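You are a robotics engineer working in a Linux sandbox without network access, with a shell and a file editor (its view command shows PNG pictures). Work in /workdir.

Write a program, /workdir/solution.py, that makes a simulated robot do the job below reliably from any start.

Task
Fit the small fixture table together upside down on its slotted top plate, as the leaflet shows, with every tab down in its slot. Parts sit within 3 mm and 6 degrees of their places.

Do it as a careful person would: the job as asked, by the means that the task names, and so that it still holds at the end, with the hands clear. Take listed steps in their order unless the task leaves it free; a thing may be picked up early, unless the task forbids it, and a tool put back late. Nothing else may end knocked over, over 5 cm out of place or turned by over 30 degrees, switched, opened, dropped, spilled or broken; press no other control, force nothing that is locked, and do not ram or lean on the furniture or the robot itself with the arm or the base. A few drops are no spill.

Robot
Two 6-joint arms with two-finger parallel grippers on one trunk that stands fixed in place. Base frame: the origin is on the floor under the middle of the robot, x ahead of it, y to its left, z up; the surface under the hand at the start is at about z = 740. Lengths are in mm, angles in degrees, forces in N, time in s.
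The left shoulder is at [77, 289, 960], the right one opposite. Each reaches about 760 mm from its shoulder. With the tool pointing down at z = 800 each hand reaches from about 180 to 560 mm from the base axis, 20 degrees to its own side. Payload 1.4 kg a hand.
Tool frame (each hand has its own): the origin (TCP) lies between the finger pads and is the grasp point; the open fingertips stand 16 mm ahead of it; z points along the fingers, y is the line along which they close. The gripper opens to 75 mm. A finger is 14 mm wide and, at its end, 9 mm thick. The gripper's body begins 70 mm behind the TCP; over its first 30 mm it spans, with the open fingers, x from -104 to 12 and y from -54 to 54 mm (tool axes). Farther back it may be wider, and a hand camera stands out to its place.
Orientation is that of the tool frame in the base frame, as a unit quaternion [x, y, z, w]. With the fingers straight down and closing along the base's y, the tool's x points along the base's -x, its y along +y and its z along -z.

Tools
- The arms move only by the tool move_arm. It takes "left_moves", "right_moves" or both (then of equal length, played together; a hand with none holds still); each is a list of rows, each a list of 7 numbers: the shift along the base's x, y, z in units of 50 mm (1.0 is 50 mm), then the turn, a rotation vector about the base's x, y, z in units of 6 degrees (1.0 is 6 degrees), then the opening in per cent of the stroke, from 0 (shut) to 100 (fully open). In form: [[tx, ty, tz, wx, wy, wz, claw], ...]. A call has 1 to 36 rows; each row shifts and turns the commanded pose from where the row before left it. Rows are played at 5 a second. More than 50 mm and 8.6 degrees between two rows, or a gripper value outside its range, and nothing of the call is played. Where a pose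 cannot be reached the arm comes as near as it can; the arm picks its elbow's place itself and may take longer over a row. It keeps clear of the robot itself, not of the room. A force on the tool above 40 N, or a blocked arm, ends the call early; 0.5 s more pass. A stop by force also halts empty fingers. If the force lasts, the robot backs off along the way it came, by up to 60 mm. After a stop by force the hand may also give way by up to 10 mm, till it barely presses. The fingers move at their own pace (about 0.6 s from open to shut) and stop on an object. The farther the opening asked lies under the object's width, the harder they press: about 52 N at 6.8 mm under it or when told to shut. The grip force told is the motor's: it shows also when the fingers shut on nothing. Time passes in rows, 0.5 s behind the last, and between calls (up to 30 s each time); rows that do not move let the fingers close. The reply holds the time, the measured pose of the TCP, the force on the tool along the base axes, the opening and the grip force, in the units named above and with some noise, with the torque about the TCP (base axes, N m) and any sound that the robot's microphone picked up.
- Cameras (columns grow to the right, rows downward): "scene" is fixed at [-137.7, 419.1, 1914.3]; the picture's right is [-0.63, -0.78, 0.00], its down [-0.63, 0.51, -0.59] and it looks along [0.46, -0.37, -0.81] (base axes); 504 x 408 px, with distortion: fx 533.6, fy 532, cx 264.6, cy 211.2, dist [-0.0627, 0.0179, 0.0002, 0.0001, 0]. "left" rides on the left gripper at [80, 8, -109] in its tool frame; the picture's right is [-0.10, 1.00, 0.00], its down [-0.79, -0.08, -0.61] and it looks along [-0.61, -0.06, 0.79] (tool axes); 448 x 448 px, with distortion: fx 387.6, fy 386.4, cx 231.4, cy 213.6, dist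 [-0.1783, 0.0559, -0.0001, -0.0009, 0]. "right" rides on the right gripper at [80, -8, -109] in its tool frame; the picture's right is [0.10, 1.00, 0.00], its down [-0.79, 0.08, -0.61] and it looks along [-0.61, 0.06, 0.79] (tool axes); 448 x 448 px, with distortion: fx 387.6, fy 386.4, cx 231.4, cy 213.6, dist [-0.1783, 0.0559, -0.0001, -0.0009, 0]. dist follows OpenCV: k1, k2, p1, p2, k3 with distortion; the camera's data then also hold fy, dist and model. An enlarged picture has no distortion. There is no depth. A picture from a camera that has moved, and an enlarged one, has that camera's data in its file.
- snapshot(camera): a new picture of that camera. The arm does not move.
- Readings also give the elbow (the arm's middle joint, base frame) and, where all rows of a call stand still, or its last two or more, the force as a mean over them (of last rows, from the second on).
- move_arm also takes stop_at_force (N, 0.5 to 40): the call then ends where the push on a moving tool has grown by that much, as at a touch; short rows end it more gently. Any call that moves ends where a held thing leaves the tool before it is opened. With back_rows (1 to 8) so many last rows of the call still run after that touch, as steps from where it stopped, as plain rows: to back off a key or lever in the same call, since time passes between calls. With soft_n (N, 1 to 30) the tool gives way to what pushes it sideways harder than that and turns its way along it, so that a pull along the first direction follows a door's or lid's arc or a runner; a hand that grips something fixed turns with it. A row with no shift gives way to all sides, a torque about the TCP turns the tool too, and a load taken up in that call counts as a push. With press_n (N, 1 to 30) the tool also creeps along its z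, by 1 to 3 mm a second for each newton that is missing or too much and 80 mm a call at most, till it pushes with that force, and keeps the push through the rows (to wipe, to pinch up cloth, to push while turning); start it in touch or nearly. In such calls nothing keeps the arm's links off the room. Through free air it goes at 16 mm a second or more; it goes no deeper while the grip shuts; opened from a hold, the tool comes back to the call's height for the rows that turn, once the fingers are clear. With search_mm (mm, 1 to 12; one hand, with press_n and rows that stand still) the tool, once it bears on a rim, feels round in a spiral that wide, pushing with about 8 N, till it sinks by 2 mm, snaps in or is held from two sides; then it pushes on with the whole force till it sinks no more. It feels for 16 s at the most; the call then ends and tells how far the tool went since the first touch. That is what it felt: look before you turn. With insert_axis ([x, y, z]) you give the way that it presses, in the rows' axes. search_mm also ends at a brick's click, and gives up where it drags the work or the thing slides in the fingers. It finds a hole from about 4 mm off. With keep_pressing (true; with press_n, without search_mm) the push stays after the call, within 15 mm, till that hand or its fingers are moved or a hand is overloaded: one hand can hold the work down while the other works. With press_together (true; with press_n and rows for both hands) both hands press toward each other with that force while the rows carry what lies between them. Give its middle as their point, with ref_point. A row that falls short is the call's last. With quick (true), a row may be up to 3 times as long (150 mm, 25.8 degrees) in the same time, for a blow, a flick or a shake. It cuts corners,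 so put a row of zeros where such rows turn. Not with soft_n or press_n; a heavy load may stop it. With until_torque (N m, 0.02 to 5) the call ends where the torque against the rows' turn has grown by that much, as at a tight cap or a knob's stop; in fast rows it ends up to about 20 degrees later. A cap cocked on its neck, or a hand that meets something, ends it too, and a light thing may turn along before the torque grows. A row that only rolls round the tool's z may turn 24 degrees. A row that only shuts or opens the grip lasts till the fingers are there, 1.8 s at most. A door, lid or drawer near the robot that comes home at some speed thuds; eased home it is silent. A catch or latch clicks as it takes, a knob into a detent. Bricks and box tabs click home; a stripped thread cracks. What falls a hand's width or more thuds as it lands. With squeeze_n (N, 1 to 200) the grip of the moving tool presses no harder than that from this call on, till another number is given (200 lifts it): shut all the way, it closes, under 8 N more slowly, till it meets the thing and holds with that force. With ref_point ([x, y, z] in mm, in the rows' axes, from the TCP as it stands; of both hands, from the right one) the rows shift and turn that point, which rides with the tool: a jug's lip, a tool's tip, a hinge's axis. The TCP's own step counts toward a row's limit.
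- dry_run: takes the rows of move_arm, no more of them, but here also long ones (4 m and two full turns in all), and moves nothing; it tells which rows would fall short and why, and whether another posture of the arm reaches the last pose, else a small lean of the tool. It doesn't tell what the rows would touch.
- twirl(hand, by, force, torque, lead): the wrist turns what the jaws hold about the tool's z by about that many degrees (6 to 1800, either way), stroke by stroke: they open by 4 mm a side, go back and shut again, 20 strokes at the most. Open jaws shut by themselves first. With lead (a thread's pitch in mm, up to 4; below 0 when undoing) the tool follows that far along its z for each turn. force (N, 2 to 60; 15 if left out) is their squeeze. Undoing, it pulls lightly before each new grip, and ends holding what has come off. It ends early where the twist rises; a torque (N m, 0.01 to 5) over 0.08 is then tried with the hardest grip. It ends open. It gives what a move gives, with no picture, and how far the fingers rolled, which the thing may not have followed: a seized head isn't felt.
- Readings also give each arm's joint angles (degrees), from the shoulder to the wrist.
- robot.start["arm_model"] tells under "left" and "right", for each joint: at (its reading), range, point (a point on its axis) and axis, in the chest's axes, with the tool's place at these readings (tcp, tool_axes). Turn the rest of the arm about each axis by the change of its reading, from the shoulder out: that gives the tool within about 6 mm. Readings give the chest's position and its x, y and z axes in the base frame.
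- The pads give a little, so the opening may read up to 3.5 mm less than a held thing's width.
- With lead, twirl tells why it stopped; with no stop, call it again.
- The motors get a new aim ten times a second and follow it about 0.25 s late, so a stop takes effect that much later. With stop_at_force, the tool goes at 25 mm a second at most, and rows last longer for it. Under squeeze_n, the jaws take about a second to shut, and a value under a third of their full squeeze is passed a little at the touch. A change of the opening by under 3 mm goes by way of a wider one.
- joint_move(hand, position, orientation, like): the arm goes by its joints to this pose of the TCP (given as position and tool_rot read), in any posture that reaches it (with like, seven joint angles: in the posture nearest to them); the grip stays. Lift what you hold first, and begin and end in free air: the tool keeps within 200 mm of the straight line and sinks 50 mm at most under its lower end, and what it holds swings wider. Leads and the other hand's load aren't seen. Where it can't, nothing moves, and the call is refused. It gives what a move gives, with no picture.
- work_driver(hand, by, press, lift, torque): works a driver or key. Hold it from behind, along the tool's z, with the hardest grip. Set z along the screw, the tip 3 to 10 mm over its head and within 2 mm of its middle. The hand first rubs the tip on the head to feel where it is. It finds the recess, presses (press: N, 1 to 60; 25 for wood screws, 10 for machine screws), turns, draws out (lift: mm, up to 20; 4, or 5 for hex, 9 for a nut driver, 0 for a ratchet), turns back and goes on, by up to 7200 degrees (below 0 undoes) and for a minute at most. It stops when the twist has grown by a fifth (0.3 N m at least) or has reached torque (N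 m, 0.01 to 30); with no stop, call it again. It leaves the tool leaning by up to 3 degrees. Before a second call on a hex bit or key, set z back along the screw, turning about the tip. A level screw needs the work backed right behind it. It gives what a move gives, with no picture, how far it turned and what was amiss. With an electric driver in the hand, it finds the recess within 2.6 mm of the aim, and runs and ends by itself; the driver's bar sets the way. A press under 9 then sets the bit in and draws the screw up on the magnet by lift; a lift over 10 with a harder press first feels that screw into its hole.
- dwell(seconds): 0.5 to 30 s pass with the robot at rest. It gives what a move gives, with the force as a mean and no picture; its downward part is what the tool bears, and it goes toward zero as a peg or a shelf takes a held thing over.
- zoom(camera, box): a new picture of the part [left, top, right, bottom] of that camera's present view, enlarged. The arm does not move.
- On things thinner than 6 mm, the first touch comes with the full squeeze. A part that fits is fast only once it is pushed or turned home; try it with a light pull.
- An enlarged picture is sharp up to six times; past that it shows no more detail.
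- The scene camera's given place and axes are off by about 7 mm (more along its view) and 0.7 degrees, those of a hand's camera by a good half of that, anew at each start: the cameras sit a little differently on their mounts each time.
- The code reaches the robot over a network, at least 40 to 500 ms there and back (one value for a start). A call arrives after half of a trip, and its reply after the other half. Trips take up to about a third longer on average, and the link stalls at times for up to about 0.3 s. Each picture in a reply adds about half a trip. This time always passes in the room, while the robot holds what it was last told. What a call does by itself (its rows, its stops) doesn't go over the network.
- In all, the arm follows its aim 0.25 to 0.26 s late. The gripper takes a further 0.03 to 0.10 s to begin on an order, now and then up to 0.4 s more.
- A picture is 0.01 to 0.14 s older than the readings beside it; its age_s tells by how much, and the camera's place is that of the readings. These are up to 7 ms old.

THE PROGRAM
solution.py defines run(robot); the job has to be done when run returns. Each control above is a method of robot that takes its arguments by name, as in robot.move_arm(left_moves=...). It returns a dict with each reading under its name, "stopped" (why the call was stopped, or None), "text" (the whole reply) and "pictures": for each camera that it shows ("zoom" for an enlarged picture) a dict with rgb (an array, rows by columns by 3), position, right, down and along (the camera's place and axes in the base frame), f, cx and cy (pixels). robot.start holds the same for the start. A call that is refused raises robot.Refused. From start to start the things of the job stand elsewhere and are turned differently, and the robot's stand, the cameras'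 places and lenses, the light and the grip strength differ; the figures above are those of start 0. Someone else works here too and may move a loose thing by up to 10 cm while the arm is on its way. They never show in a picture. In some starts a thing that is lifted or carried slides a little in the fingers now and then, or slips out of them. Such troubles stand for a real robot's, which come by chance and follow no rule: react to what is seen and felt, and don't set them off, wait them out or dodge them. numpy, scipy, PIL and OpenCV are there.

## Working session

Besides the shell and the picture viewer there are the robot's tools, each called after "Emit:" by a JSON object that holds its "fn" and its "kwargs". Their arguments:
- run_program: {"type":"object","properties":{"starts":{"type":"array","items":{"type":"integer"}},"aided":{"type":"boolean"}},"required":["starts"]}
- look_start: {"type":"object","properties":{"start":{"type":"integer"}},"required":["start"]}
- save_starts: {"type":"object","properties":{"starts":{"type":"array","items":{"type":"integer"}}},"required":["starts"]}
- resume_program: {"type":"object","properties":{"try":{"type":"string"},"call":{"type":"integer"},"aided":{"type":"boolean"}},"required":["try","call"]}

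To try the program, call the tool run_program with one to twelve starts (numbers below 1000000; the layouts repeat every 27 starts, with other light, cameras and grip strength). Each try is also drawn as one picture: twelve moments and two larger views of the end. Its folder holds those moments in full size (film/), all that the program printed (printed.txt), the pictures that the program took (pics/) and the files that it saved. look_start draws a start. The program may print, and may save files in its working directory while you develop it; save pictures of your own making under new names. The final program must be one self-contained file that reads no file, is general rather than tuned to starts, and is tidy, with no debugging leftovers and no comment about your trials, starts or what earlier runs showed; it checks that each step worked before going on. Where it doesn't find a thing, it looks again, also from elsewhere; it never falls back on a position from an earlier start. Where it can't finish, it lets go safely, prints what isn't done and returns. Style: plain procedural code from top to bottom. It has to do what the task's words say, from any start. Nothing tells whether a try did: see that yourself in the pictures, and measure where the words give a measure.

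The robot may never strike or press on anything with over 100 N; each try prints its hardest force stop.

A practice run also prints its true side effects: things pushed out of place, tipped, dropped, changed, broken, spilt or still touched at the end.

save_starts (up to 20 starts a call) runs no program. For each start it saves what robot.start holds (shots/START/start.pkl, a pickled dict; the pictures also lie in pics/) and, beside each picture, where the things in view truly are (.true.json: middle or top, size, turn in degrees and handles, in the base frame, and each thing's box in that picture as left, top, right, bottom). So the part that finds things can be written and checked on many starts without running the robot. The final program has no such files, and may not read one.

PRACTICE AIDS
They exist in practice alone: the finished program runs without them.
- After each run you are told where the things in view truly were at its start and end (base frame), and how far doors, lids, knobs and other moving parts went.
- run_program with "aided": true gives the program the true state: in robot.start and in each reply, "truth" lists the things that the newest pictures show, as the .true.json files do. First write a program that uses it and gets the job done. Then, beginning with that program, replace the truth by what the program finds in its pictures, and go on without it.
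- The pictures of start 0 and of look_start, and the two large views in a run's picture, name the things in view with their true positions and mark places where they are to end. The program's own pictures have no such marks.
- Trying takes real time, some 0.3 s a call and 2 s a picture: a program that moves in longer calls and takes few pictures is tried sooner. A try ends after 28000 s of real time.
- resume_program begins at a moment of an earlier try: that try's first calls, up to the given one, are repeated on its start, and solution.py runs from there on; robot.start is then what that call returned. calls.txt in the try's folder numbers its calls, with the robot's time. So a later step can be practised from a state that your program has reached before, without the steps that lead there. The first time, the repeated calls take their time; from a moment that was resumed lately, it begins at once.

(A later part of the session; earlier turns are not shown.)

```bash
cd /workdir; cat src/40_survey.py src/50_plan.py
```

```text
# ---------------------------------------------------------------- looking round
def within_reach(arm, T):
    """The tool pose T, drawn towards the arm as far as need be."""
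    back = shift(0, 0, 0, bearing(arm, T[:3, 3]))[:3, 0]
    for distance in range(0, 300, 15):
        if at_ease(arm, shift(*(-distance * back)) @ T):
            return shift(*(-distance * back)) @ T
    return None


def fan_views(job, arm, second):
    """Pictures of all the bench that an arm reaches; the second round looks from other places."""
    take_turn(job, arm)
    views = [(heading, 160, 1040, 11) for heading in (20, 0, -20, -40, -60)]
    views += [(heading, 320, 1040, 14) for heading in (-30, -10, 10)]
    views += [(heading, 430, 1000, 18) for heading in (0, -20, -40) if second]
    pics = []
    for heading, radius, z, tilt in views:
        travel(job, arm, fan_pose(arm, heading + 10 * second, radius, z, tilt), WIDE_OPEN if second else 0.0)
        pics.append(look(job, arm))
    return pics


def sight_plate(job, arm, pic):
    """Notes where a picture shows the plate, if it does."""
    seen = find_plate(pic)
    if seen is None:
        return False
    if job["plate"] is None:
        job["plate"] = level(pic["camera"] @ seen, BENCH + PLATE[2])
    if (pic["camera"] @ seen)[:3, 0] @ job["plate"][:3, 0] < 0:
        seen = seen @ shift(0, 0, 0, 180)
    arm["sights"].append((pic["joints"], joint_load(arm, pic["joints"]), seen))
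    return True


def forget_sights(job):
    """Has the next survey find the plate anew, as long as it is bare."""
    for arm in job["arms"] if not job["fitted"] else []:
        arm["sights"] = []


def calibrate(job):
    """Fits the plate's place and both arms' errors to all sights of the plate."""
    def misses(x):
        plate, out = shift(x[0], x[1], BENCH + PLATE[2], x[2]), [x[3:]]
        for arm, errors in zip(job["arms"], x[3:].reshape(2, -1) * ERROR_SPREAD):
            mount = arm["mount"] @ turn(errors[16:])
            if arm["tips"] is not None:
                tips = carry(inv(mount), FINGERTIPS)
                out.append(np.ravel(tips[:, :2] / tips[:, 2:] - arm["tips"]) / 0.002)
            for q, load, seen in arm["sights"]:
                camera = model_pose(arm, q, load, errors) @ mount
                spread = np.array([0.5, 0.5, 0.7, 0.25, 0.25, 0.15]) * max(1, np.linalg.norm(seen[:3, 3]) / 280) ** 2
                out.append(twist(inv(plate) @ camera @ seen) / spread)
        return np.concatenate(out)
    first = np.r_[job["plate"][:2, 3], yaw_of(job["plate"]), np.ravel([arm["errors"] / ERROR_SPREAD for arm in job["arms"]])]
    x = least_squares(misses, first, method="lm", max_nfev=200).x
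    if np.abs(misses(x)).max() > 5:
        forget_sights(job)
        raise Mishap("the sights of the plate don't agree")
    job["plate"] = shift(x[0], x[1], BENCH + PLATE[2], x[2])
    for arm, errors in zip(job["arms"], x[3:].reshape(2, -1) * ERROR_SPREAD):
        arm["errors"] = errors


def study_plate(job, arm):
    """Looks at the plate from several sides, to learn the arm's errors."""
    take_turn(job, arm)
    pics = []
    for heading, back, z, tilt in ((0, 80, 920, 10), (0, 130, 885, 35), (-65, 50, 885, 12), (-30, 40, 885, 28),
                                   (30, 40, 885, 28), (65, 50, 885, 12)):
        middle = job["plate"][:3, 3]
        T = within_reach(arm, shift(*middle[:2], 0, bearing(arm, middle) + heading) @ tool_pose(-back, 0, z, 0, tilt))
        if T is not None:
            travel(job, arm, T, WIDE_OPEN)
            pics.append(look(job, arm))
            if sight_plate(job, arm, pics[-1]) and len(arm["sights"]) < 4:
                calibrate(job)
    if len(pics) > 2:
        arm["tips"] = find_fingertips(arm, pics)
    calibrate(job)


def bare_spots(job, pics):
    """Places on the bench around which some picture shows nothing but the bench's own colour."""
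    step = 8
    cells = np.mgrid[150:720:step, -640:640:step].transpose(1, 2, 0)
    points = np.dstack([cells, np.full(cells.shape[:2], BENCH)])
    around = np.abs(carry(inv(job["plate"]), points)[..., :2]) - np.array(PLATE[:2]) / 2
    around = (around.max(2) > 12) & (around.max(2) < 60)
    bare = np.zeros(cells.shape[:2], bool)
    for side in HANDS:
        views = []
        for pic in [pic for pic in pics if pic["side"] == side]:
            pixels = project(pic, carry(inv(pic["camera"]), points))
            red, green, blue = (np.log(sample(colour, pixels)) for colour in pic["colours"])
            views.append((np.dstack([red - green, blue - green, green / 7]), in_sight(pic, pixels)))
        known = np.vstack([tints[seen & around] for tints, seen in views] + [np.zeros((0, 3))])
        for tints, seen in views if len(known) else []:
            bare |= seen & (np.abs(tints - np.median(known, 0)) < 0.045).all(2)
    disc = cv2.getStructuringElement(cv2.MORPH_ELLIPSE, (11, 11))
    bare = cv2.erode(bare.astype(np.uint8), disc, borderValue=0) > 0
    return cells[::3, ::3][bare[::3, ::3]].astype(float)


def off_plate(job, T):
    return (np.abs(carry(inv(job["plate"]), T[:3, 3])[:2]) > np.array(PLATE[:2]) / 2 + 12).any()


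def take_stock(job, pics):
    """Lists the loose parts that these pictures show; True if none is missing."""
    legs = [T for T in find_legs(pics) if off_plate(job, T)]
    legs.sort(key=lambda T: sum(np.linalg.norm(T[:3, 3] - spot) < 20 for spot in job["missed"]))
    sheets = find_sheets(pics, [box_of("leg", T) for T in legs] + fitted_boxes(job))
    sheets = [sheet for sheet in sheets if off_plate(job, sheet["cross rib"][1])]
    kinds = [kind for kind in SHEETS for _ in free_seats(job, kind)]
    found = [("leg", T) for T in legs[:len(free_seats(job, "leg"))]] + sort_sheets(sheets, kinds)
    complete = len(found) == len(kinds) + len(free_seats(job, "leg"))
    job["loose"] = [part for part in job["loose"] if part["seat"] is not None]
    job["loose"] += [dict(kind=kind, pose=T, seat=None, onward=False) for kind, T in found]
    for part in job["loose"]:
        if part["kind"] != "leg" and part["seat"] is None and all(
                gap([part["pose"][:3, 3]], [box_of("long rib", groove)]) > 15 for groove in job["grooves"]):
            job["grooves"].append(part["pose"])
    job["bare"] = bare_spots(job, pics)
    return complete


def survey(job):
    """Finds the plate and the loose parts, and on the first time the arms' errors."""
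    pics = []
    for second in (False, True):
        for arm in sorted(job["arms"], key=lambda arm: arm["parked"]):
            views = fan_views(job, arm, second)
            pics += views
            if len(arm["sights"]) < 5:
                for pic in views:
                    sight_plate(job, arm, pic)
                if job["plate"] is not None:
                    calibrate(job)
                    study_plate(job, arm)
        if all(len(arm["sights"]) >= 5 for arm in job["arms"]):
            for pic in pics:
                arm = job["arms"][HANDS.index(pic["side"])]
                pic["camera"] = true_pose(arm, pic["joints"]) @ true_mount(arm)
            if take_stock(job, pics) or second:
                return
    raise Mishap("the plate was not found")


def see_plate(job, arm, pic):
    """Sets the plate, with what stands in it, where a picture shows it; False if it doesn't show it well."""
    eye, plate = pic["camera"][:3, 3], level(job["plate"], BENCH + PLATE[2])
    boxes = [box_of(part["kind"], plate @ part["seat"]) for part in job["fitted"]] + loose_boxes(job)
    if arm["held"]:
        boxes.append(box_of(arm["held"]["kind"], pic["camera"] @ arm["held"]["seen"]))
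    model = moved(plate, PLATE_MODEL)
    rows = [model[unblocked(model[:, :3], eye, boxes, 2.5)]]
    for i, part in enumerate(job["fitted"]):
        if part["kind"] != "leg":
            top = moved(plate @ part["seat"], top_model(part["kind"], 6))
            rows.append(top[unblocked(top[:, :3], eye, boxes[:i] + boxes[i + 1:], -0.3)
                            & unblocked(top[:, :3] + [0, 0, 3], eye, boxes, 2)])
    pivot = shift(*(pic["camera"] @ inv(true_mount(arm)))[:2, 3], BENCH + 25)
    model, prior = moved(inv(pivot), np.vstack(rows)), inv(pic["camera"]) @ pivot
    model = model[in_sight(pic, project(pic, carry(prior, model[:, :3])), -60)]
    for reach, turned, least in ((5, 0, 45), (20, 6, 70)):
        if len(model) < least:
            break
        spans = [span(reach, 1 + reach // 20)] * 2 + [span(2, 2), [0], [0], span(turned, 1.5)]
        seen, share, count, doubt = refine(pic, search(pic, prior, model[::2], spans), model, prior,
                                           [reach, reach, 1.3, 0.25, 0.25, 0.5 + turned])
        NOTE(job, "plate" + "?" * (not (share > 0.6 and count > least and doubt[:3].max() < 1.1)), pic, seen, model, "%.2f %d" % (share, count), twist(inv(prior) @ seen), doubt[:3])
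        if share > 0.6 and count > least and doubt[:3].max() < 1.1:
            job["plate"] = pic["camera"] @ seen @ inv(pivot) @ plate
            return True
    return False


# ---------------------------------------------------------------- planning
def seats_of(kind):
    """Where the parts of a kind belong, in the plate's frame."""
    if kind == "leg":
        return [shift(x, y, LEG_HIGH) for x in (-CELL_X, CELL_X) for y in (-CELL_Y, CELL_Y)]
    return [shift(x, y, BODY, yaw) for x, y, yaw in SHEETS[kind]["places"]]


def free_seats(job, kind):
    taken = [part["seat"] for part in job["fitted"] + job["loose"] if part["seat"] is not None]
    return [seat for seat in seats_of(kind) if all(np.linalg.norm(seat[:3, 3] - other[:3, 3]) > 1 for other in taken)]


def fitted_boxes(job):
    return [box_of(part["kind"], job["plate"] @ part["seat"]) for part in job["fitted"]]


def loose_boxes(job, but=None):
    return [box_of(part["kind"], part["pose"]) for part in job["loose"] if part is not but]


def grip_pose(kind, grip):
    """The tool in the frame of a part, set off so that the slanted pads lie evenly over the place to hold."""
    tilt, back = grip
    if kind == "leg":
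        return tool_pose(0.35 * tilt - 8, 0, -18, 0, tilt)
    return tool_pose(min(0.6 * tilt - 14, 3) - back, 0, -6.5, 0, tilt)


def width_of(kind):
    return LEG if kind == "leg" else THICK


def stance(job, arm, part, pose, grip, margin):
    """The best way for an arm to hold a part at a pose with this grip: its cost, the pose turned so
    that the hand faces along its x, and the loose legs that are in the way. margin is reach to spare."""
    kind, best = part["kind"], (np.inf, None, [])
    others = [other for other in job["loose"] if other is not part]
    fixed = fitted_boxes(job) + [box_of(other["kind"], other["pose"]) for other in others if other["kind"] != "leg"]
    for yaw in range(0, 360, 90 if kind == "leg" else 180):
        A = pose @ shift(0, 0, 0, yaw)
        roll = abs((yaw_of(A) - bearing(arm, A[:3, 3]) + 180) % 360 - 180)
        beyond = shift(*carry(shift(0, 0, 0, bearing(arm, A[:3, 3])), [margin, 0, 50]))
        room = slack(arm, joints_for(arm, beyond @ A @ grip_pose(kind, grip))) if roll < 125 else -1
        if room < 0:
            continue
        hand = carry(A @ grip_pose(kind, grip), hand_points(width_of(kind) + 20))
        bulk = hand[np.linalg.norm(hand - A[:3, 3], axis=1) > 60]
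        if gap(hand, fixed) < 2 or gap(bulk, fixed) < 7 or bulk[:, 2].min() < BENCH + 28:
            continue
        hand = np.vstack([hand, carry(A, part_points(kind))])
        gaps = [(gap(hand, [box_of("leg", leg["pose"])]), leg) for leg in others if leg["kind"] == "leg"]
        cost = 1.5 * max(0, 12 - room) + roll / 30 + sum(14 if d < job["berth"] else np.clip(20 - d, 0, 13) for d, _ in gaps)
        cost += 30 * (kind == "leg" and grip[0] > 36 and not off_plate(job, A))  # the camera would look over the plate
        if cost < best[0]:
            best = (cost, A, [leg for d, leg in gaps if d < job["berth"]])
    return best


def stances(job, part, pose, margin):
    grips = LONG_GRIPS if part["kind"].startswith("long") else GRIPS
    return {(i, grip): stance(job, arm, part, pose, grip, margin) for i, arm in enumerate(job["arms"]) for grip in grips}


def best_move(job, part, takes, puts):
    """The best way to bring a part from one pose to another in one grip, from the stances at both."""
    costs = {(i, (tilt, back)): takes[i, (tilt, back)][0] + puts[i, (tilt, back)][0]
             + 0.3 * abs(tilt - 20) + 1.5 * max(0, tilt - 36) + back / 5
             + 6 * job["failed"].count((part["kind"], HANDS[i], (tilt, back))) for i, (tilt, back) in takes}
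    i, grip = key = min(costs, key=costs.get)
    return dict(cost=costs[key], part=part, arm=job["arms"][i], grip=grip, source=takes[key][1], goal=puts[key][1],
                blockers=takes[key][2] + puts[key][2], seat=None, onward=False)


def resting_places(job, part):
    """Where a part could be set down: a sheet in an empty groove, a leg on the bare bench, clear of the work."""
    if part["kind"] != "leg":
        return [pose for pose in job["grooves"]
                if all(np.abs(carry(inv(pose), other["pose"][:3, 3])[1]) > 15 for other in job["loose"] if other["kind"] != "leg")]
    boxes = loose_boxes(job, part) + [(job["plate"], np.array(PLATE) / 2)]
    spots = [spot for spot in job["bare"] if gap([(*spot, BENCH + 20)], boxes) > 48]
    return [shift(*spot, BENCH + LEG_HIGH, 0) for spot in spots if np.linalg.norm(spot - part["pose"][:2, 3]) > 30]


def relay(job, part, takes, puts):
    """The first half of the best way to bring a part to a seat by way of another seat or a resting place."""
    places = [(pose, None) for pose in resting_places(job, part)]
    if part["kind"] != "leg":
        places += [(job["plate"] @ seat, seat) for seat in free_seats(job, part["kind"])]
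    places.sort(key=lambda place: max(np.linalg.norm(place[0][:2, 3] - arm["points"][0][:2]) for arm in job["arms"]))
    best = dict(cost=np.inf)
    for pose, seat in places[:8]:
        there = stances(job, part, pose, 3 if seat is None else 10)
        first, second = best_move(job, part, takes, there), best_move(job, part, there, puts)
        if first["cost"] + second["cost"] + 22 < best["cost"]:
            best = dict(first, cost=first["cost"] + second["cost"] + 22, seat=seat, onward=True)
    return best


def clear_away(job, leg, move):
    """A move that takes a leg out of the way of the hand and the part in another move."""
    takes, plate = stances(job, leg, leg["pose"], 0), job["plate"][:3, 3]
    hand = carry(grip_pose(move["part"]["kind"], move["grip"]), hand_points(WIDE_OPEN)[::5])
    swept = np.vstack([carry(move[end], hand) for end in ("source", "goal")])
    places = [pose for pose in resting_places(job, leg) if gap(swept, [box_of("leg", pose)]) > 35]
    racks = [box_of(part["kind"], part["pose"]) for part in job["loose"] if part["kind"] != "leg"]
    places.sort(key=lambda pose: np.linalg.norm(pose[:3, 3] - leg["pose"][:3, 3]) / 4
                - min(gap([pose[:3, 3]], racks + [(job["plate"], np.array(PLATE) / 2)]), 130))
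    moves = [best_move(job, leg, takes, stances(job, leg, pose, 3)) for pose in places[:10]]
    return min(moves, key=lambda option: option["cost"], default=dict(cost=np.inf))


def plan_move(job, kind):
    """What to move next so that a part of this kind gets into its seat, or None."""
    parts, seats = [part for part in job["loose"] if part["kind"] == kind], free_seats(job, kind)
    takes = [stances(job, part, part["pose"], 0) for part in parts]
    puts = [stances(job, parts[0], job["plate"] @ seat, 3 if kind == "cross rib" else 10) for seat in seats]
    moves = [[dict(best_move(job, part, take, put), seat=seat) for seat, put in zip(seats, puts)] for part, take in zip(parts, takes)]
    costs = np.minimum([[move["cost"] for move in row] for row in moves], 100)
    if kind == "leg":  # far cells first, and for them first the legs that stand behind the plate
        behind = np.array([part["pose"][0, 3] > job["plate"][0, 3] + 40 for part in parts])
        far = np.array([(job["plate"] @ seat)[0, 3] > job["plate"][0, 3] for seat in seats])
        pairs = sorted(zip(*linear_sum_assignment(costs + 25 * np.outer(behind, ~far))),
                       key=lambda pair: (not far[pair[1]], not behind[pair[0]], -costs[pair]))
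    else:
        pairs = sorted(zip(*linear_sum_assignment(costs)), key=lambda pair: (parts[pair[0]]["seat"] is None, -costs[pair]))
    for i, j in pairs:
        move = moves[i][j]
        if move["cost"] > 24 and not parts[i]["onward"]:
            move = min(move, relay(job, parts[i], takes[i], puts[j]), key=lambda option: option["cost"])
        for _ in range(3):
            if move["cost"] < np.inf and move["blockers"]:
                move = clear_away(job, move["blockers"][0], move)
        if move["cost"] < np.inf and not move["blockers"]:
            return move
    return None


def next_move(job, kind):
    """The next move for a kind of part; the hand passes loose legs more closely only if it has to."""
    if all(part["kind"] != kind for part in job["loose"]):
        raise Mishap(f"no {kind} is to be seen")
    for job["berth"] in (11, 5, 1):
        move = plan_move(job, kind)
        if move:
            return move
    raise Mishap(f"no way was found to bring a {kind} to its seat")
```

```bash
cd /workdir; cat src/60_pick.py src/70_fit.py
```

```text
# ---------------------------------------------------------------- taking and letting go
def face(pose, like, kind):
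    """The pose of a part, turned by its symmetry to head as nearly as it can like another."""
    part = 90 if kind == "leg" else 180
    return pose @ shift(0, 0, 0, part * round((yaw_of(like) - yaw_of(pose)) / part))


def go_to_view(job, arm, kind, pose, headings=(0,)):
    """Brings the open hand to where its camera sees the whole top of a part at this pose."""
    back, up = (35, 75) if kind == "leg" else (SHEETS[kind]["length"] / 2 - 12, 95)
    pose = level(pose, pose[2, 3])
    for farther, tilt in ((0, 10), (30, 16), (65, 22), (100, 28), (-20, 3), (-45, 0)):
        views = [pose @ shift(0, 0, 0, heading) @ tool_pose(-back - farther, 0, up, 0, tilt) for heading in headings]
        T = max(views, key=lambda view: slack(arm, joints_for(arm, view)))
        if at_ease(arm, T):
            return travel(job, arm, T, WIDE_OPEN)
    T = within_reach(arm, pose @ tool_pose(-back, 0, up, 0, 18))
    if T is None:
        raise Mishap(f"the {arm['side']} arm can't get a view of a {kind}")
    return travel(job, arm, T, WIDE_OPEN)


def find_in_seat(job, pic, kind, seat):
    """Where a picture shows a part that is in its seat or stands higher in it, or None."""
    T, model = job["plate"] @ seat, top_model(kind)
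    model = model[unblocked(carry(T @ shift(0, 0, 2), model[:, :3]), pic["camera"][:3, 3], fitted_boxes(job))]
    spread = [0.6, 0.6, 6, 0.3, 0.3, 0.3] if kind == "leg" else [0.3, 0.3, 6, 0.2, 4, 0.1]
    for heights, pitches in (([0], [0]), (span(6, 1) + 6, span(4, 1)), (span(12, 1) + 24, span(2, 1))):
        prior = inv(pic["camera"]) @ T @ shift(0, 0, np.mean(heights))
        prior = search(pic, prior, model, [[0], [0], heights - np.mean(heights), [0], [0] if kind == "leg" else pitches, [0]])
        seen, share, count, _ = refine(pic, prior, model, prior, spread, (2, 2, 2))
        NOTE(job, "seat", pic, seen, model, "%.2f %d" % (share, count), twist(inv(T) @ pic["camera"] @ seen))
        if share > 0.6 and count > 15:
            return pic["camera"] @ seen
    return None


def find_loose(job, pic, part, expected):
    """Where a close picture shows a part that is expected on the bench or in a rack, or None."""
    kind, others = part["kind"], loose_boxes(job, part) + fitted_boxes(job)
    if kind == "leg":
        fits = [fit_top(pic, kind, expected @ shift(0, 0, 0, yaw), 8, others) for yaw in (-12, 0, 12)]
        fit, share = max(fits, key=lambda fit: fit[1])
        poses = [level(fit, BENCH + LEG_HIGH)] if share > 0.7 else find_legs([pic])
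        pose = next((T for T in poses if np.linalg.norm(T[:3, 3] - expected[:3, 3]) < 15), None)
    else:
        pose = place_sheet(pic, kind, expected, others)
    if pose is None:
        return None
    fit, share = fit_top(pic, kind, pose, 3, others)
    NOTE(job, "inspect", pic, inv(pic["camera"]) @ (fit if share > 0.5 else pose), top_model(kind), kind, "%.2f" % share, twist(inv(expected) @ face(pose, expected, kind)), twist(inv(pose) @ (fit if share > 0.5 else pose)))
    return fit if share > 0.5 else pose


def inspect(job, arm, part, expected):
    """Looks at a loose part from close by, if need be from several sides, and notes its pose."""
    kind, seat = part["kind"], part["seat"]
    for headings in ((0,), (-15, 15)) if seat is None else ((-25, 25), (-10, 10), (-45, 45)):
        go_to_view(job, arm, kind, expected, headings)
        pic = look(job, arm)
        if seat is None:
            pose = find_loose(job, pic, part, expected)
        else:
            pose = find_in_seat(job, pic, kind, seat) if see_plate(job, arm, pic) else None
        if pose is not None:
            part["pose"] = face(pose, expected, kind)
            return
    strike_off(job, part)
    job["missed"].append(expected[:3, 3])
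    raise Mishap(f"a {kind} is not where it was")


def strike_off(job, part):
    job["loose"] = [other for other in job["loose"] if other is not part]


def held_model(kind):
    """The edges by which a part is seen in the hand."""
    if kind != "leg":
        return top_model(kind, 3)
    edge, low = LEG / 2, -LEG_HIGH
    return np.vstack([top_model(kind), line((-edge, -12, low), (-edge, 12, low), (0, 0, -1), 2)])


def see_held(job, arm, pic, least):
    """Corrects where the held part sits before the camera, if a picture shows this share of its edges."""
    held, model = arm["held"], held_model(arm["held"]["kind"])
    pic = dict(pic, hidden=np.arange(448)[:, None] + np.zeros(448) > 345)
    if held["kind"] == "leg":
        spans, spread = [span(1, 0.5), span(1, 0.5), span(12, 0.5), [0], [0], [0]], [0.7, 0.7, 5, 0.2, 0.3, 0.3]
    else:
        spans, spread = [[0], span(2.5, 0.25), [0], [0], [0], span(1, 0.5)], [0.1, 1, 0.1, 0.1, 0.1, 0.4]
    prior = held["taken"] if held["kind"] == "leg" else held["seen"]
    seen, share, count, _ = refine(pic, search(pic, prior, model, spans), model, prior, spread, (3, 2, 2))
    NOTE(job, "held", pic, seen, model, "%.2f %d" % (share, count), twist(inv(prior) @ seen))
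    if share > least:
        held["seen"] = seen


def holds(job, arm, kind):
    return width_of(kind) - 4 < opening_now(job, arm) < width_of(kind) + 2.5


def pick(job, arm, move):
    """Takes the part of a move in the hand; it has just been seen."""
    part = move["part"]
    kind, grip = part["kind"], grip_pose(part["kind"], move["grip"])
    T = part["pose"] @ grip
    travel(job, arm, shift(0, 0, 44 if kind == "leg" else 32) @ T, width_of(kind) + 20)
    if kind == "leg" and part["seat"] is None:
        pic = look(job, arm)
        fit, share = fit_top(pic, kind, part["pose"], 3)
        NOTE(job, "there", pic, inv(pic["camera"]) @ (part["pose"] if fit is None else fit), top_model(kind), "%.2f" % share, None if fit is None else twist(inv(part["pose"]) @ fit))
        if fit is not None and share < 0.3:
            raise Mishap("a leg is no longer under the hand")
    steer(job, arm, [(aim_for(arm, shift(0, 0, 30) @ T), 2), (aim_for(arm, shift(0, 0, 2) @ T), 4)], rest=1)
    NOTE(job, "above", None, None, None, step_between(T, where(job, arm)))
    if np.abs(step_between(T, where(job, arm))[:3]).max() > 6:
        settle(job, arm, shift(0, 0, 2) @ T)
        steer(job, arm, [(aim_for(arm, shift(0, 0, 2) @ T), 2)], rest=2)
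        NOTE(job, "above2", None, None, None, step_between(T, where(job, arm)))
    if np.abs(step_between(T, where(job, arm))[:3]).max() > 9:
        raise Mishap(f"the fingers did not get down over a {kind}")
    settle(job, arm, shift(0, 0, 2) @ T)
    steer(job, arm, [(aim_for(arm, T), 1)])
    set_claw(job, arm, 0.0)
    if not holds(job, arm, kind):
        raise Mishap(f"the fingers closed on no {kind}")
    pic = look(job, arm)
    off = twist(grip @ inv(pic["camera"] @ inv(true_mount(arm))) @ part["pose"])
    NOTE(job, "grasp", None, None, None, off, opening_now(job, arm))
    seen = inv(grip @ true_mount(arm)) @ turn(off * [1, 0, 1, 0, 1, 0])
    arm["held"] = dict(kind=kind, move=move, taken=seen, seen=seen)
    see_held(job, arm, pic, 0.4)
    strike_off(job, part)


def let_go(job, arm):
    """Takes the load off the joints, opens the fingers a little and lifts the hand clear."""
    arm["held"], q = None, joints_now(job, arm)
    steer(job, arm, [(q, 2)])
    if arm["opening"] == 0:
        set_claw(job, arm, min(opening_now(job, arm) + 12.5, WIDE_OPEN))
    way = [joints_for(arm, shift(0, 0, height) @ true_pose(arm, q)) for height in (12, 26, 40, 52)]
    steer(job, arm, [(q, 2) for q in way if slack(arm, q) > -3])


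# ---------------------------------------------------------------- fitting
# A held part is steered by its foot, the middle of its lower edge, relative to where the foot is to end:
# along x, across y, up z, and the turns about these: lean, pitch and yaw.
HOME, FREE = (0, 0, 0, 0, 0, 0), (0, 0, 0, 0)


def foot_of(kind):
    return shift(0, 0, -LEG_HIGH if kind == "leg" else -BODY - TAB)


def tool_for(arm, goal, offset):
    """The tool's pose for this offset of the held part, with less of its turns where the reach ends."""
    foot = foot_of(arm["held"]["kind"])
    for share in (1, 0.7, 0.4, 0):
        T = goal @ foot @ turn(np.repeat([1, share], 3) * offset) @ inv(foot) @ inv(in_hand(arm))
        if slack(arm, joints_for(arm, T)) > -2:
            break
    return T


def offset_of(kind, pose, goal):
    return twist(inv(goal @ foot_of(kind)) @ pose @ foot_of(kind))


def offset_now(job, arm, goal):
    return offset_of(arm["held"]["kind"], where(job, arm) @ in_hand(arm), goal)


def feel(job, arm, goal, *steps):
    """Moves the held part's foot by steps of (offset, push along x, y, z and torque about z, rows).

    Returns the offset at which it has come to rest."""
    at = foot_of(arm["held"]["kind"])[:3, 3]
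    steer(job, arm, [(aim_for(arm, tool_for(arm, goal, offset), force=goal[:3, :3] @ push[:3], at=at,
                              torque=(0, 0, push[3])), rows) for offset, push, rows in steps])
    NOTE(job, "  feel", None, None, None, np.array(steps[-1][0], float), "->", offset_now(job, arm, goal))
    if not holds(job, arm, arm["held"]["kind"]):
        raise Mishap(f"a {arm['held']['kind']} has slipped out of the fingers")
    return offset_now(job, arm, goal)


def hover(job, arm, goal, offset):
    """Brings the held part to rest at an offset in free air, and takes out what the arm lags."""
    feel(job, arm, goal, (offset, FREE, 3), (offset, FREE, 1))
    settle(job, arm, tool_for(arm, goal, offset))


def wiggle(job, arm, goal, at, strength, lean=1.0):
    """Presses the held part down while pushing it to all sides in turn; at is where it rests."""
    steps = []
    for i in range(12):
        c, s, slow = np.cos(np.pi * i / 3), np.sin(np.pi * i / 3), np.sin(np.pi * i / 6)
        offset = (0, 0, max(at[2] - 4 - i, 0), lean * np.cos(np.pi * i / 6), lean * slow * 0.6, 0)
        steps.append((offset, (strength * c, strength * s, -1.5 - strength, 0.08 * strength * slow), 1))
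    return feel(job, arm, goal, *steps, (steps[-1][0][:3] + (0, 0, 0), (0, 0, -2 - strength, 0), 2))


def height_of(kind, at):
    """How far the higher tab, or the foot, of a part at this offset is from being all the way down."""
    return at[2] + (0 if kind == "leg" else SHEETS[kind]["tab_at"]) * abs(np.sin(np.radians(at[4])))


def slide_into_slots(job, arm, goal, attempt):
    """Lands a sheet askew beside its slots and drags it till first the low tab drops in and then the other."""
    kind = arm["held"]["kind"]
    sheet, end = SHEETS[kind], (1, -1, -1, 1)[attempt % 4]
    pitch, turning = end * (2.2 if kind.startswith("long") else 3.5), 0.1 + sheet["tab_at"] / 260
    if kind == "long rib":
        way = np.sign(goal[:2, 1] @ (goal[:2, 3] - arm["points"][0][:2])) * (-1) ** attempt
        start = np.array([-3.5 * end, -3.5 * way, 16, -3.5 * way, pitch, 0])
        hover(job, arm, goal, start + [0, 0, 3, 0, 0, 0])
        at = feel(job, arm, goal, (start, FREE, 1), (start - [0, 0, 9, 0, 0, 0], (0, 0, -3, 0), 5))
    else:
        way = np.sign(goal[:2, 1] @ (goal[:2, 3] - job["plate"][:2, 3]))
        start = np.array([-3.5 * end, 0, 16, -3.5 * way, pitch, 0])
        hover(job, arm, goal, start + [0, 6 * way, 6, 0, 0, 0])
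        at = feel(job, arm, goal, (start + [0, 0, 4, 0, 0, 0], (0, -1.2 * way, 0, 0), 4),
                  (start - [0, 0, 9, 0, 0, 0], (0, -1.2 * way, -3, 0), 5))
    if at[2] > 26:
        return
    lean = -3.5 * way
    x, y = np.clip(start[:2] - at[:2], -3, 3) * [1, kind == "long rib"]
    feel(job, arm, goal, ((x - 3.5 * end, y + 4 * way, 5, lean, pitch, 0), (0, 0.5 * way, -3, 0), 7),
         ((x + 2.5 * end, y + 3 * way, 3, 0.7 * lean, pitch, 0), (1.4 * end, 0.5 * way, -4, 0), 6))
    swing = 0.6 * lean if kind == "long rib" else 0
    at = feel(job, arm, goal, ((0, 0, 2, -swing / 2, 0.7 * pitch, 0), (0, 0, -4, 0), 3),
              ((0, 0, 1, -swing, -0.5 * end, 0), (0, 0, -4, 0), 3),
              ((0, 0, 1, -swing, -0.5 * end, 0), (0, -1.5 * way, -4, turning * end * way), 6))
    if height_of(kind, at) > 2:
        feel(job, arm, goal, ((0, 0, 1, 0.6 * lean, 0, 0), (0, 1.5 * way, -4, -turning * end * way), 8))
    at = feel(job, arm, goal, (HOME, (0, 0, -5, 0), 4))
    for strength in (2.0, 2.6):
        if 2 < height_of(kind, at) < 8:
            at = wiggle(job, arm, goal, at, strength, 2)


def is_caught(job, arm, goal):
    """Whether a sheet that rests on the plate withstands a tug to and fro, as it does with its tabs in the slots."""
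    x, y, z = offset_now(job, arm, goal)[:3]
    ends = [feel(job, arm, goal, ((x + 8 * way, y, z - 2, 0, 0, 0), (2.4 * way, 0, -2, 0), 6))[0] for way in (1, -1)]
    feel(job, arm, goal, ((x, y, z - 2, 0, 0, 0), (0, 0, -3, 0), 3))
    NOTE(job, "  TUG", None, None, None, "%.1f" % (ends[0] - ends[1]), "z %.1f" % z)
    return ends[0] - ends[1] < 8


def scrape(job, arm, goal, at, strength):
    """Drags a part that rests on an edge lightly across to one side and the other, till it drops."""
    height, first = at[2], -1 if at[1] > 0 else 1
    for way in (first, -first):
        at = feel(job, arm, goal, ((0, 2 * way, height - 2, 0, 0, 0), (0, strength * way, -1.5, 0), 7))
        if at[2] < height - 2.5:
            break
    return at


def sink(job, arm, goal, at):
    """Works a part that has found its way in as far down as it goes."""
    kind, strength = arm["held"]["kind"], 1.5
    for _ in range(9):
        if height_of(kind, at) < strength or strength > 3.6:
            break
        before, at = at, wiggle(job, arm, goal, at, strength)
        if at[2] > before[2] - 3:
            strength += 0.5
        if kind == "cross rib" and abs(at[2] - BODY / 2) < 3.5:
            at = scrape(job, arm, goal, at, strength)
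    feel(job, arm, goal, (HOME, (0, 0, -5, 0), 3))


def drop_into_notches(job, arm, goal):
    """Lowers a cross rib into the notches of the long ribs and on into its slots."""
    hover(job, arm, goal, (0, 0, BODY + 9, 0, 0, 0))
    at = feel(job, arm, goal, ((0, 0, BODY + 6, 0, 0, 0), FREE, 1), ((0, 0, BODY - 6, 0, 0, 0), (0, 0, -2.5, 0), 6))
    sink(job, arm, goal, at)


def drop_into_cell(job, arm, goal, attempt):
    """Dips one corner of a leg into its cell, pushes it into a corner of the cell and stands it up."""
    x, y = np.sign(carry(inv(goal), job["plate"][:3, 3])[:2]) * (-1 if attempt % 3 < 2 else 1)
    start = np.array([-3.5 * x, -3.5 * y, BODY + 10, -4 * y, 4 * x, 0])
    hover(job, arm, goal, start + [0, 0, 2, 0, 0, 0])
    feel(job, arm, goal, (start, FREE, 1), (start - [0, 0, 11, 0, 0, 0], (0, 0, -2.5, 0), 5))
    corner = np.array([2 * x, 2 * y, BODY - 3, -4 * y, 4 * x, 0])
    feel(job, arm, goal, (corner, (1.2 * x, 1.2 * y, -3, 0), 7))
    sink(job, arm, goal, feel(job, arm, goal, (corner * [0.5, 0.5, 0.8, 0, 0, 0], (x, y, -3, 0), 5)))


def sight_seat(job, arm, T):
    """Finds the plate from the tool pose T, or from farther back and looking more steeply if too little of it shows."""
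    back = shift(0, 0, 0, yaw_of(T @ in_hand(arm)))[:3, 0]
    points = np.vstack([hand_points(LEG), carry(in_hand(arm), part_points(arm["held"]["kind"]))])
    for distance, height, nod in ((0, 0, 0), (50, 0, 0), (90, 15, 0), (40, 60, 20), (120, 60, 0), (160, 70, 0)):
        view = shift(*(-distance * back + [0, 0, height])) @ T @ turn([0, 0, 0, 0, nod, 0])
        clear = gap(carry(view, points), fitted_boxes(job) + loose_boxes(job)) > 10
        if distance == 0 or clear and slack(arm, joints_for(arm, view)) > 0:
            travel(job, arm, view)
            pic = look(job, arm)
            see_held(job, arm, pic, 0.5 if arm["held"]["kind"] == "leg" else 0.7)
            if see_plate(job, arm, pic):
                break
    else:
        forget_sights(job)
        raise Mishap("the plate is not where it was")
    if distance:
        travel(job, arm, T)


def see_seat(job, arm, seat, like):
    """Looks at the plate and the held part. Returns the seat's pose, and the part's offset from it."""
    pic, held = look(job, arm), arm["held"]
    see_plate(job, arm, pic)
    see_held(job, arm, pic, 0.5 if held["kind"] == "leg" else 0.7)
    goal = face(job["plate"] @ seat, like, held["kind"])
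    NOTE(job, "  SEEN", None, None, None, offset_of(held["kind"], pic["camera"] @ held["seen"], goal))
    return goal, offset_of(held["kind"], pic["camera"] @ held["seen"], goal)


def may_let_go(job, arm, goal, at, attempt):
    """Whether the held part, seen at this offset, is so far in its seat that it stands by itself."""
    kind = arm["held"]["kind"]
    height = height_of(kind, at)
    if kind in ("leg", "cross rib"):
        return height < 13 and np.abs(at[:2]).max() < 9
    if abs(at[0]) > 8 or abs(at[1]) > 4.5 or height - at[2] > 1.5 + attempt / 3:
        return False
    return height < 2.3 or height < 18 and is_caught(job, arm, goal)  # it may have slid in the fingers


def fit_in(job, arm, seat, goal):
    """Brings the held part into a seat of the plate; goal is that seat as the hand is to face it."""
    kind = arm["held"]["kind"]
    outside = 6 * np.sign(goal[:2, 1] @ (goal[:2, 3] - job["plate"][:2, 3])) * kind.endswith("apron")
    above = (0, outside, BODY + 20, 0, 0, 0)
    sight_seat(job, arm, tool_for(arm, goal, above))
    for attempt in range(8):
        goal = face(job["plate"] @ seat, goal, kind)
        if kind == "leg":
            drop_into_cell(job, arm, goal, attempt)
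        elif kind == "cross rib":
            drop_into_notches(job, arm, goal)
        else:
            feel(job, arm, goal, (above, FREE, 1))
            slide_into_slots(job, arm, goal, attempt)
        goal, at = see_seat(job, arm, seat, goal)
        if may_let_go(job, arm, goal, at, attempt):
            return
        at = offset_now(job, arm, goal) * [1, 1, 1, 0, 0, 0]
        feel(job, arm, goal, (at, FREE, 2), (at + [0, 0, 12, 0, 0, 0], FREE, 3), (above, FREE, 5), (above, FREE, 1))
        see_seat(job, arm, seat, goal)
    raise Mishap(f"a {kind} does not go into its seat")


def set_down(job, arm, goal):
    """Stands the held part on the bench or in a groove of a rack."""
    kind = arm["held"]["kind"]
    travel(job, arm, tool_for(arm, goal, (0, 0, 20 if kind == "leg" else 32, 0, 0, 0)))
    if kind == "leg":
        feel(job, arm, goal, ((0, 0, 12, 0, 0, 0), FREE, 2), (HOME, (0, 0, -2.5, 0), 5))
        return
    at = feel(job, arm, goal, ((0, 0, 24, 0, 0, 0), FREE, 2), ((0, 0, 8, 0, 0, 0), (0, 0, -2, 0), 6))
    for way in (1, -1, 1.6, -1.6):
        if at[2] > 10:
            at = feel(job, arm, goal, ((0, 3 * way, 11, -2 * way, 0, 0), (0, way, -2.5, 0), 6))
    at = feel(job, arm, goal, ((0, at[1], 0, 0, 0, 0), (0, 0, -3, 0), 4))
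    if at[2] > 11:
        at = wiggle(job, arm, goal, at, 2)
    if at[2] > 11:
        raise Mishap(f"a {kind} does not go into a groove")
```

```bash
cd /workdir; cat src/80_run.py; cat dev/hooks.py dev/x_full.py dev/mk.sh dev/ld.py dev/ed.py
```

```text
# ---------------------------------------------------------------- the job
def deliver(job, arm, seat, goal):
    """Brings the held part into a seat, or without one to a resting place, and lets go."""
    move = arm["held"]["move"]
    if seat is None:
        set_down(job, arm, goal)
    else:
        fit_in(job, arm, seat, goal)
    job["loose"].append(dict(move["part"], pose=level(where(job, arm) @ in_hand(arm), goal[2, 3]), seat=seat,
                             onward=move["onward"], side=arm["side"]))
    let_go(job, arm)


def carry_out(job, move):
    arm, job["move"] = move["arm"], move
    NOTE(job, "MOVE", None, None, None, move["part"]["kind"], arm["side"], move["grip"], move["source"][:2, 3], move["goal"][:2, 3], "seat" * (move["seat"] is not None), "onward" * move["onward"])
    take_turn(job, arm)
    inspect(job, arm, move["part"], move["source"])
    pick(job, arm, move)
    deliver(job, arm, move["seat"], move["goal"])
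    job["move"] = None


def is_down(job, part, pose):
    kind = part["kind"]
    return pose is not None and height_of(kind, offset_of(kind, pose, face(job["plate"] @ part["seat"], pose, kind))) < 2.5


def check_seat(job, part):
    """Looks whether a part that stands in its seat is all the way down, and fits it anew if it isn't."""
    arm, kind, seat = job["arms"][HANDS.index(part["side"])], part["kind"], part["seat"]
    take_turn(job, arm)
    inspect(job, arm, part, face(job["plate"] @ seat, part["pose"], kind))
    if is_down(job, part, part["pose"]):
        strike_off(job, part)
        job["fitted"].append(part)
        return
    move = best_move(job, part, stances(job, part, part["pose"], 0), stances(job, part, job["plate"] @ seat, 0))
    if move["cost"] == np.inf or move["blockers"]:
        raise Mishap(f"a {kind} stands high in its seat and can't be gripped")
    carry_out(job, dict(move, seat=seat))


def missing(job):
    """The kinds of the parts that are still to be fitted, in their order."""
    fitted = [part["kind"] for part in job["fitted"]]
    return [kind for kind in KINDS for _ in range(len(seats_of(kind)) - fitted.count(kind))]


def check_all(job):
    """Looks over the whole table; parts that aren't seen to be down count as loose again."""
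    doubtful = list(job["fitted"])
    for arm, heading in itertools.product(sorted(job["arms"], key=lambda arm: arm["parked"]), (0, -35, 35)):
        middle = job["plate"][:3, 3]
        T = within_reach(arm, shift(*middle[:2], 0, bearing(arm, middle) + heading) @ tool_pose(-70, 0, 955, 0, 5))
        if doubtful and T is not None:
            take_turn(job, arm)
            travel(job, arm, T, WIDE_OPEN)
            pic = look(job, arm)
            if see_plate(job, arm, pic):
                doubtful = [part for part in doubtful if not is_down(job, part, find_in_seat(job, pic, part["kind"], part["seat"]))]
                NOTE(job, "CHECK", None, None, None, len(doubtful))
    job["fitted"] = [part for part in job["fitted"] if all(part is not other for other in doubtful)]
    job["loose"] += doubtful


def put_back(job, arm):
    """Stands the held part where it came from, or on another resting place."""
    move = arm["held"]["move"]
    part, goal = move["part"], move["part"]["pose"]
    if part["seat"] is not None:
        options = [stance(job, arm, part, pose, move["grip"], 0) for pose in resting_places(job, part)[:12]]
        goal = min([option for option in options if not option[2]], key=lambda option: option[0], default=[0, None])[1]
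    arm["held"]["move"] = dict(move, onward=False)
    if goal is None:
        deliver(job, arm, part["seat"], part["pose"])
    else:
        deliver(job, arm, None, goal)


def recover(job):
    """Gets the hands empty after a mishap, and notes what has to be looked for or done in another way."""
    move, job["move"], job["stale"] = job["move"], None, True
    for arm in job["arms"]:
        if arm["held"] and not holds(job, arm, arm["held"]["kind"]):
            move, job["stale"] = arm["held"]["move"], False
            away = [np.linalg.norm(where(job, arm)[:2, 3] - move[end][:2, 3]) for end in ("source", "goal")]
            fallen = dict(pose=move["goal"], seat=move["seat"], onward=move["onward"], side=arm["side"])
            job["loose"].append(dict(move["part"], **fallen) if away[1] < away[0] else move["part"])
            arm["held"] = None
    if move and job["stale"]:
        job["failed"].append((move["part"]["kind"], move["arm"]["side"], move["grip"]))
    for arm in job["arms"]:
        if arm["held"]:
            put_back(job, arm)
        elif not arm["parked"]:
            let_go(job, arm)


def take_step(job):
    """Does the next thing that the job needs."""
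    if job["stale"]:
        survey(job)
        job["stale"] = False
    kind = missing(job)[0]
    standing = [part for part in job["loose"] if part["kind"] == kind and part["seat"] is not None and not part["onward"]]
    if standing:
        check_seat(job, standing[0])
    else:
        carry_out(job, next_move(job, kind))


def withdraw(job):
    """Lowers what a hand still holds till it rests, lets go, and takes both hands away."""
    for arm in sorted(job["arms"], key=lambda arm: not arm["held"]):
        if arm["held"] and holds(job, arm, arm["held"]["kind"]):
            T = where(job, arm)
            for drop in range(10, int((T @ in_hand(arm) @ foot_of(arm["held"]["kind"]))[2, 3] - BENCH) + 20, 10):
                steer(job, arm, [(aim_for(arm, shift(0, 0, -drop) @ T), 3)])
                if where(job, arm)[2, 3] > T[2, 3] - drop + 15:
                    break
        if arm["opening"] == 0:
            let_go(job, arm)
        park(job, arm)


def new_job(robot):
    return dict(robot=robot, reply=robot.start, arms=[make_arm(robot.start, side) for side in HANDS], plate=None,
                loose=[], fitted=[], grooves=[], bare=[], missed=[], failed=[], berth=11, move=None, stale=True)


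def work(job):
    setbacks, troubled, checked = [], False, False
    for _ in range(90):
        try:
            if troubled:
                recover(job)
                troubled = False
            if setbacks.count(len(job["fitted"])) > 4:
                break
            if missing(job):
                take_step(job)
            elif not checked:
                check_all(job)
                checked = True
            else:
                break
        except (Mishap, job["robot"].Refused) as mishap:
            print(f"{job['reply']['t']:.0f} s: {mishap}")
            NOTE(job, "MISHAP", None, None, None, mishap)
            setbacks, troubled = setbacks + [len(job["fitted"])], True
            if setbacks.count(len(job["fitted"])) > 7:
                break
    try:
        withdraw(job)
    except (Mishap, job["robot"].Refused) as mishap:
        print(f"The hands could not be taken away: {mishap}")
    print("Not fitted: " + ", ".join(missing(job)) if missing(job) else "The table is put together.")


# ======== dev hooks
import pickle,time
np.set_printoptions(precision=2,suppress=True,linewidth=170)
LOG=[]; _LOGF=open('log.txt','w')
def say(*a): print(*a,file=_LOGF,flush=True)
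def things(r):
    th=r.get('truth') or []; return th['things'] if isinstance(th,dict) else th
_look=look
def look(job,arm):
    pic=_look(job,arm); pic['side']=arm['side']; pic['n']=len(LOG); pic['t']=job['reply']['t']; pic['opening']=opening_now(job,arm)
    LOG.append(dict({k:v for k,v in pic.items() if k not in('colours','slopes','hidden')},errors=arm['errors'].copy(),held=arm['held'] and dict(arm['held'])))
    return pic
def save(job,name='state'):
    pickle.dump({k:v for k,v in job.items() if k not in('robot','reply','pics')},open(name+'.pkl','wb'))
def dump(): pickle.dump(LOG,open('log.pkl','wb'))
def load(robot,f):
    job=pickle.load(open(f,'rb')); job.update(robot=robot,reply=robot.start); return job
def NOTE(job,tag,pic,T,model,*a):
    say('%6.1f'%job['reply']['t'],tag,('#%d'%pic['n'] if pic else ''),*[np.round(x,1) if isinstance(x,np.ndarray) else x for x in a])
    if pic is not None: LOG[pic['n']].setdefault('marks',[]).append((tag,project(pic,carry(T,model[:,:3]))))
NCALL=[0]
class Counting:
    def __init__(s,r): s.r=r; s.start=r.start; s.Refused=r.Refused
    def __getattr__(s,k):
        def f(**o): NCALL[0]+=1; return getattr(s.r,k)(**o)
        return f
_carry_out=carry_out
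def carry_out(job,move):
    os.makedirs('states',exist_ok=True); save(job,'states/%d'%NCALL[0]); say('---- call',NCALL[0]); return _carry_out(job,move)
import os
def run(robot):
    job=new_job(Counting(robot))
    try: work(job)
    finally:
        save(job); dump()
cat /workdir/src/[1-8]*.py /workdir/dev/hooks.py /tmp/x.py > /workdir/solution.py
import glob,pickle,sys,os,time
os.environ['OMP_NUM_THREADS']='1'
for f in sorted(glob.glob('/workdir/src/[1-8]*.py')): exec(compile(open(f).read(),f,'exec'))
np.set_printoptions(precision=2,suppress=True,linewidth=170)
def start_of(i): return pickle.load(open(f'/workdir/shots/{i}/start.pkl','rb'))
def log_of(n): return pickle.load(open(glob.glob(f'/workdir/runs/{n:03d}_*/log.pkl')[0],'rb'))
def draw(pic,items,s=2,mask=False,text=''):
    im=cv2.resize(pic['rgb'][:,:,::-1],None,fx=s,fy=s,interpolation=cv2.INTER_CUBIC)
    if mask:
        cs,_=cv2.findContours(cv2.resize(pic['hidden'].astype(np.uint8),None,fx=s,fy=s,interpolation=0),cv2.RETR_LIST,cv2.CHAIN_APPROX_NONE); cv2.drawContours(im,cs,-1,(255,0,255),1)
    for px,col in items:
        for u in px:
            if np.isfinite(u).all(): cv2.circle(im,tuple((((u+.5)*s-.5)*8).astype(int).tolist()),8,col,-1,cv2.LINE_AA,3)
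    if text: cv2.putText(im,text,(3,14),0,0.45,(0,255,255),1)
    return im
def sheet(ims,cols,name='a'):
    H=max(i.shape[0] for i in ims); W=max(i.shape[1] for i in ims); M=np.zeros((H*((len(ims)+cols-1)//cols),W*cols,3),np.uint8)
    for k,i in enumerate(ims): M[k//cols*H:k//cols*H+i.shape[0],k%cols*W:k%cols*W+i.shape[1]]=i
    cv2.imwrite(f'/workdir/view/{name}.png',M)
import json
def pic_of(run,name,arm=None,opening=5):
    f=glob.glob(f'/workdir/runs/{run}*/pics/{name}.json')[0]; p=json.load(open(f)); p['rgb']=cv2.imread(f[:-4]+'png')[:,:,::-1].copy()
    if arm:
        prepare(p,arm,opening); p['read']=camera_pose(p)@inv(arm['mount']); p['camera']=to_true(arm,p['read'])@true_mount(arm)
    return p
def run_of(pattern):
    d=glob.glob(f'/workdir/runs/{pattern}')[0]; return pickle.load(open(d+'/state2.pkl' if os.path.exists(d+'/state2.pkl') else d+'/state.pkl','rb')),pickle.load(open(d+'/log.pkl','rb'))
def ready(job,p,recal=True):
    arm=[a for a in job['arms'] if a['side']==p['side']][0]; p=dict(p); prepare(p,arm,p['opening'])
    if recal: p['camera']=model_pose(arm,p['joints'],joint_load(dict(arm,held=p.get('held')),p['joints']),arm['errors'])@true_mount(arm)
    return arm,p
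def NOTE(*a): pass
def show(run,ns,cols=4,s=1,name='a'):
    L=pickle.load(open(glob.glob(f'/workdir/runs/{run}')[0]+'/log.pkl','rb')); col={'plate':(0,255,255),'plate?':(255,0,255)}
    sheet([draw(L[n],[(px,col.get(t,(0,0,255))) for t,px in L[n].get('marks',[])],s,text=str(n)) for n in ns if n<len(L)],cols,name)
def sub(f,a,b,count=1):
    f='/workdir/src/'+f; s=open(f).read(); assert a in s,(f,a); open(f,'w').write(s.replace(a,b,count))
def cut(f,start,end,new):
    f='/workdir/src/'+f; s=open(f).read(); i=s.index(start); j=s.index(end,i+1) if end else len(s); open(f,'w').write(s[:i]+new+s[j:])
```

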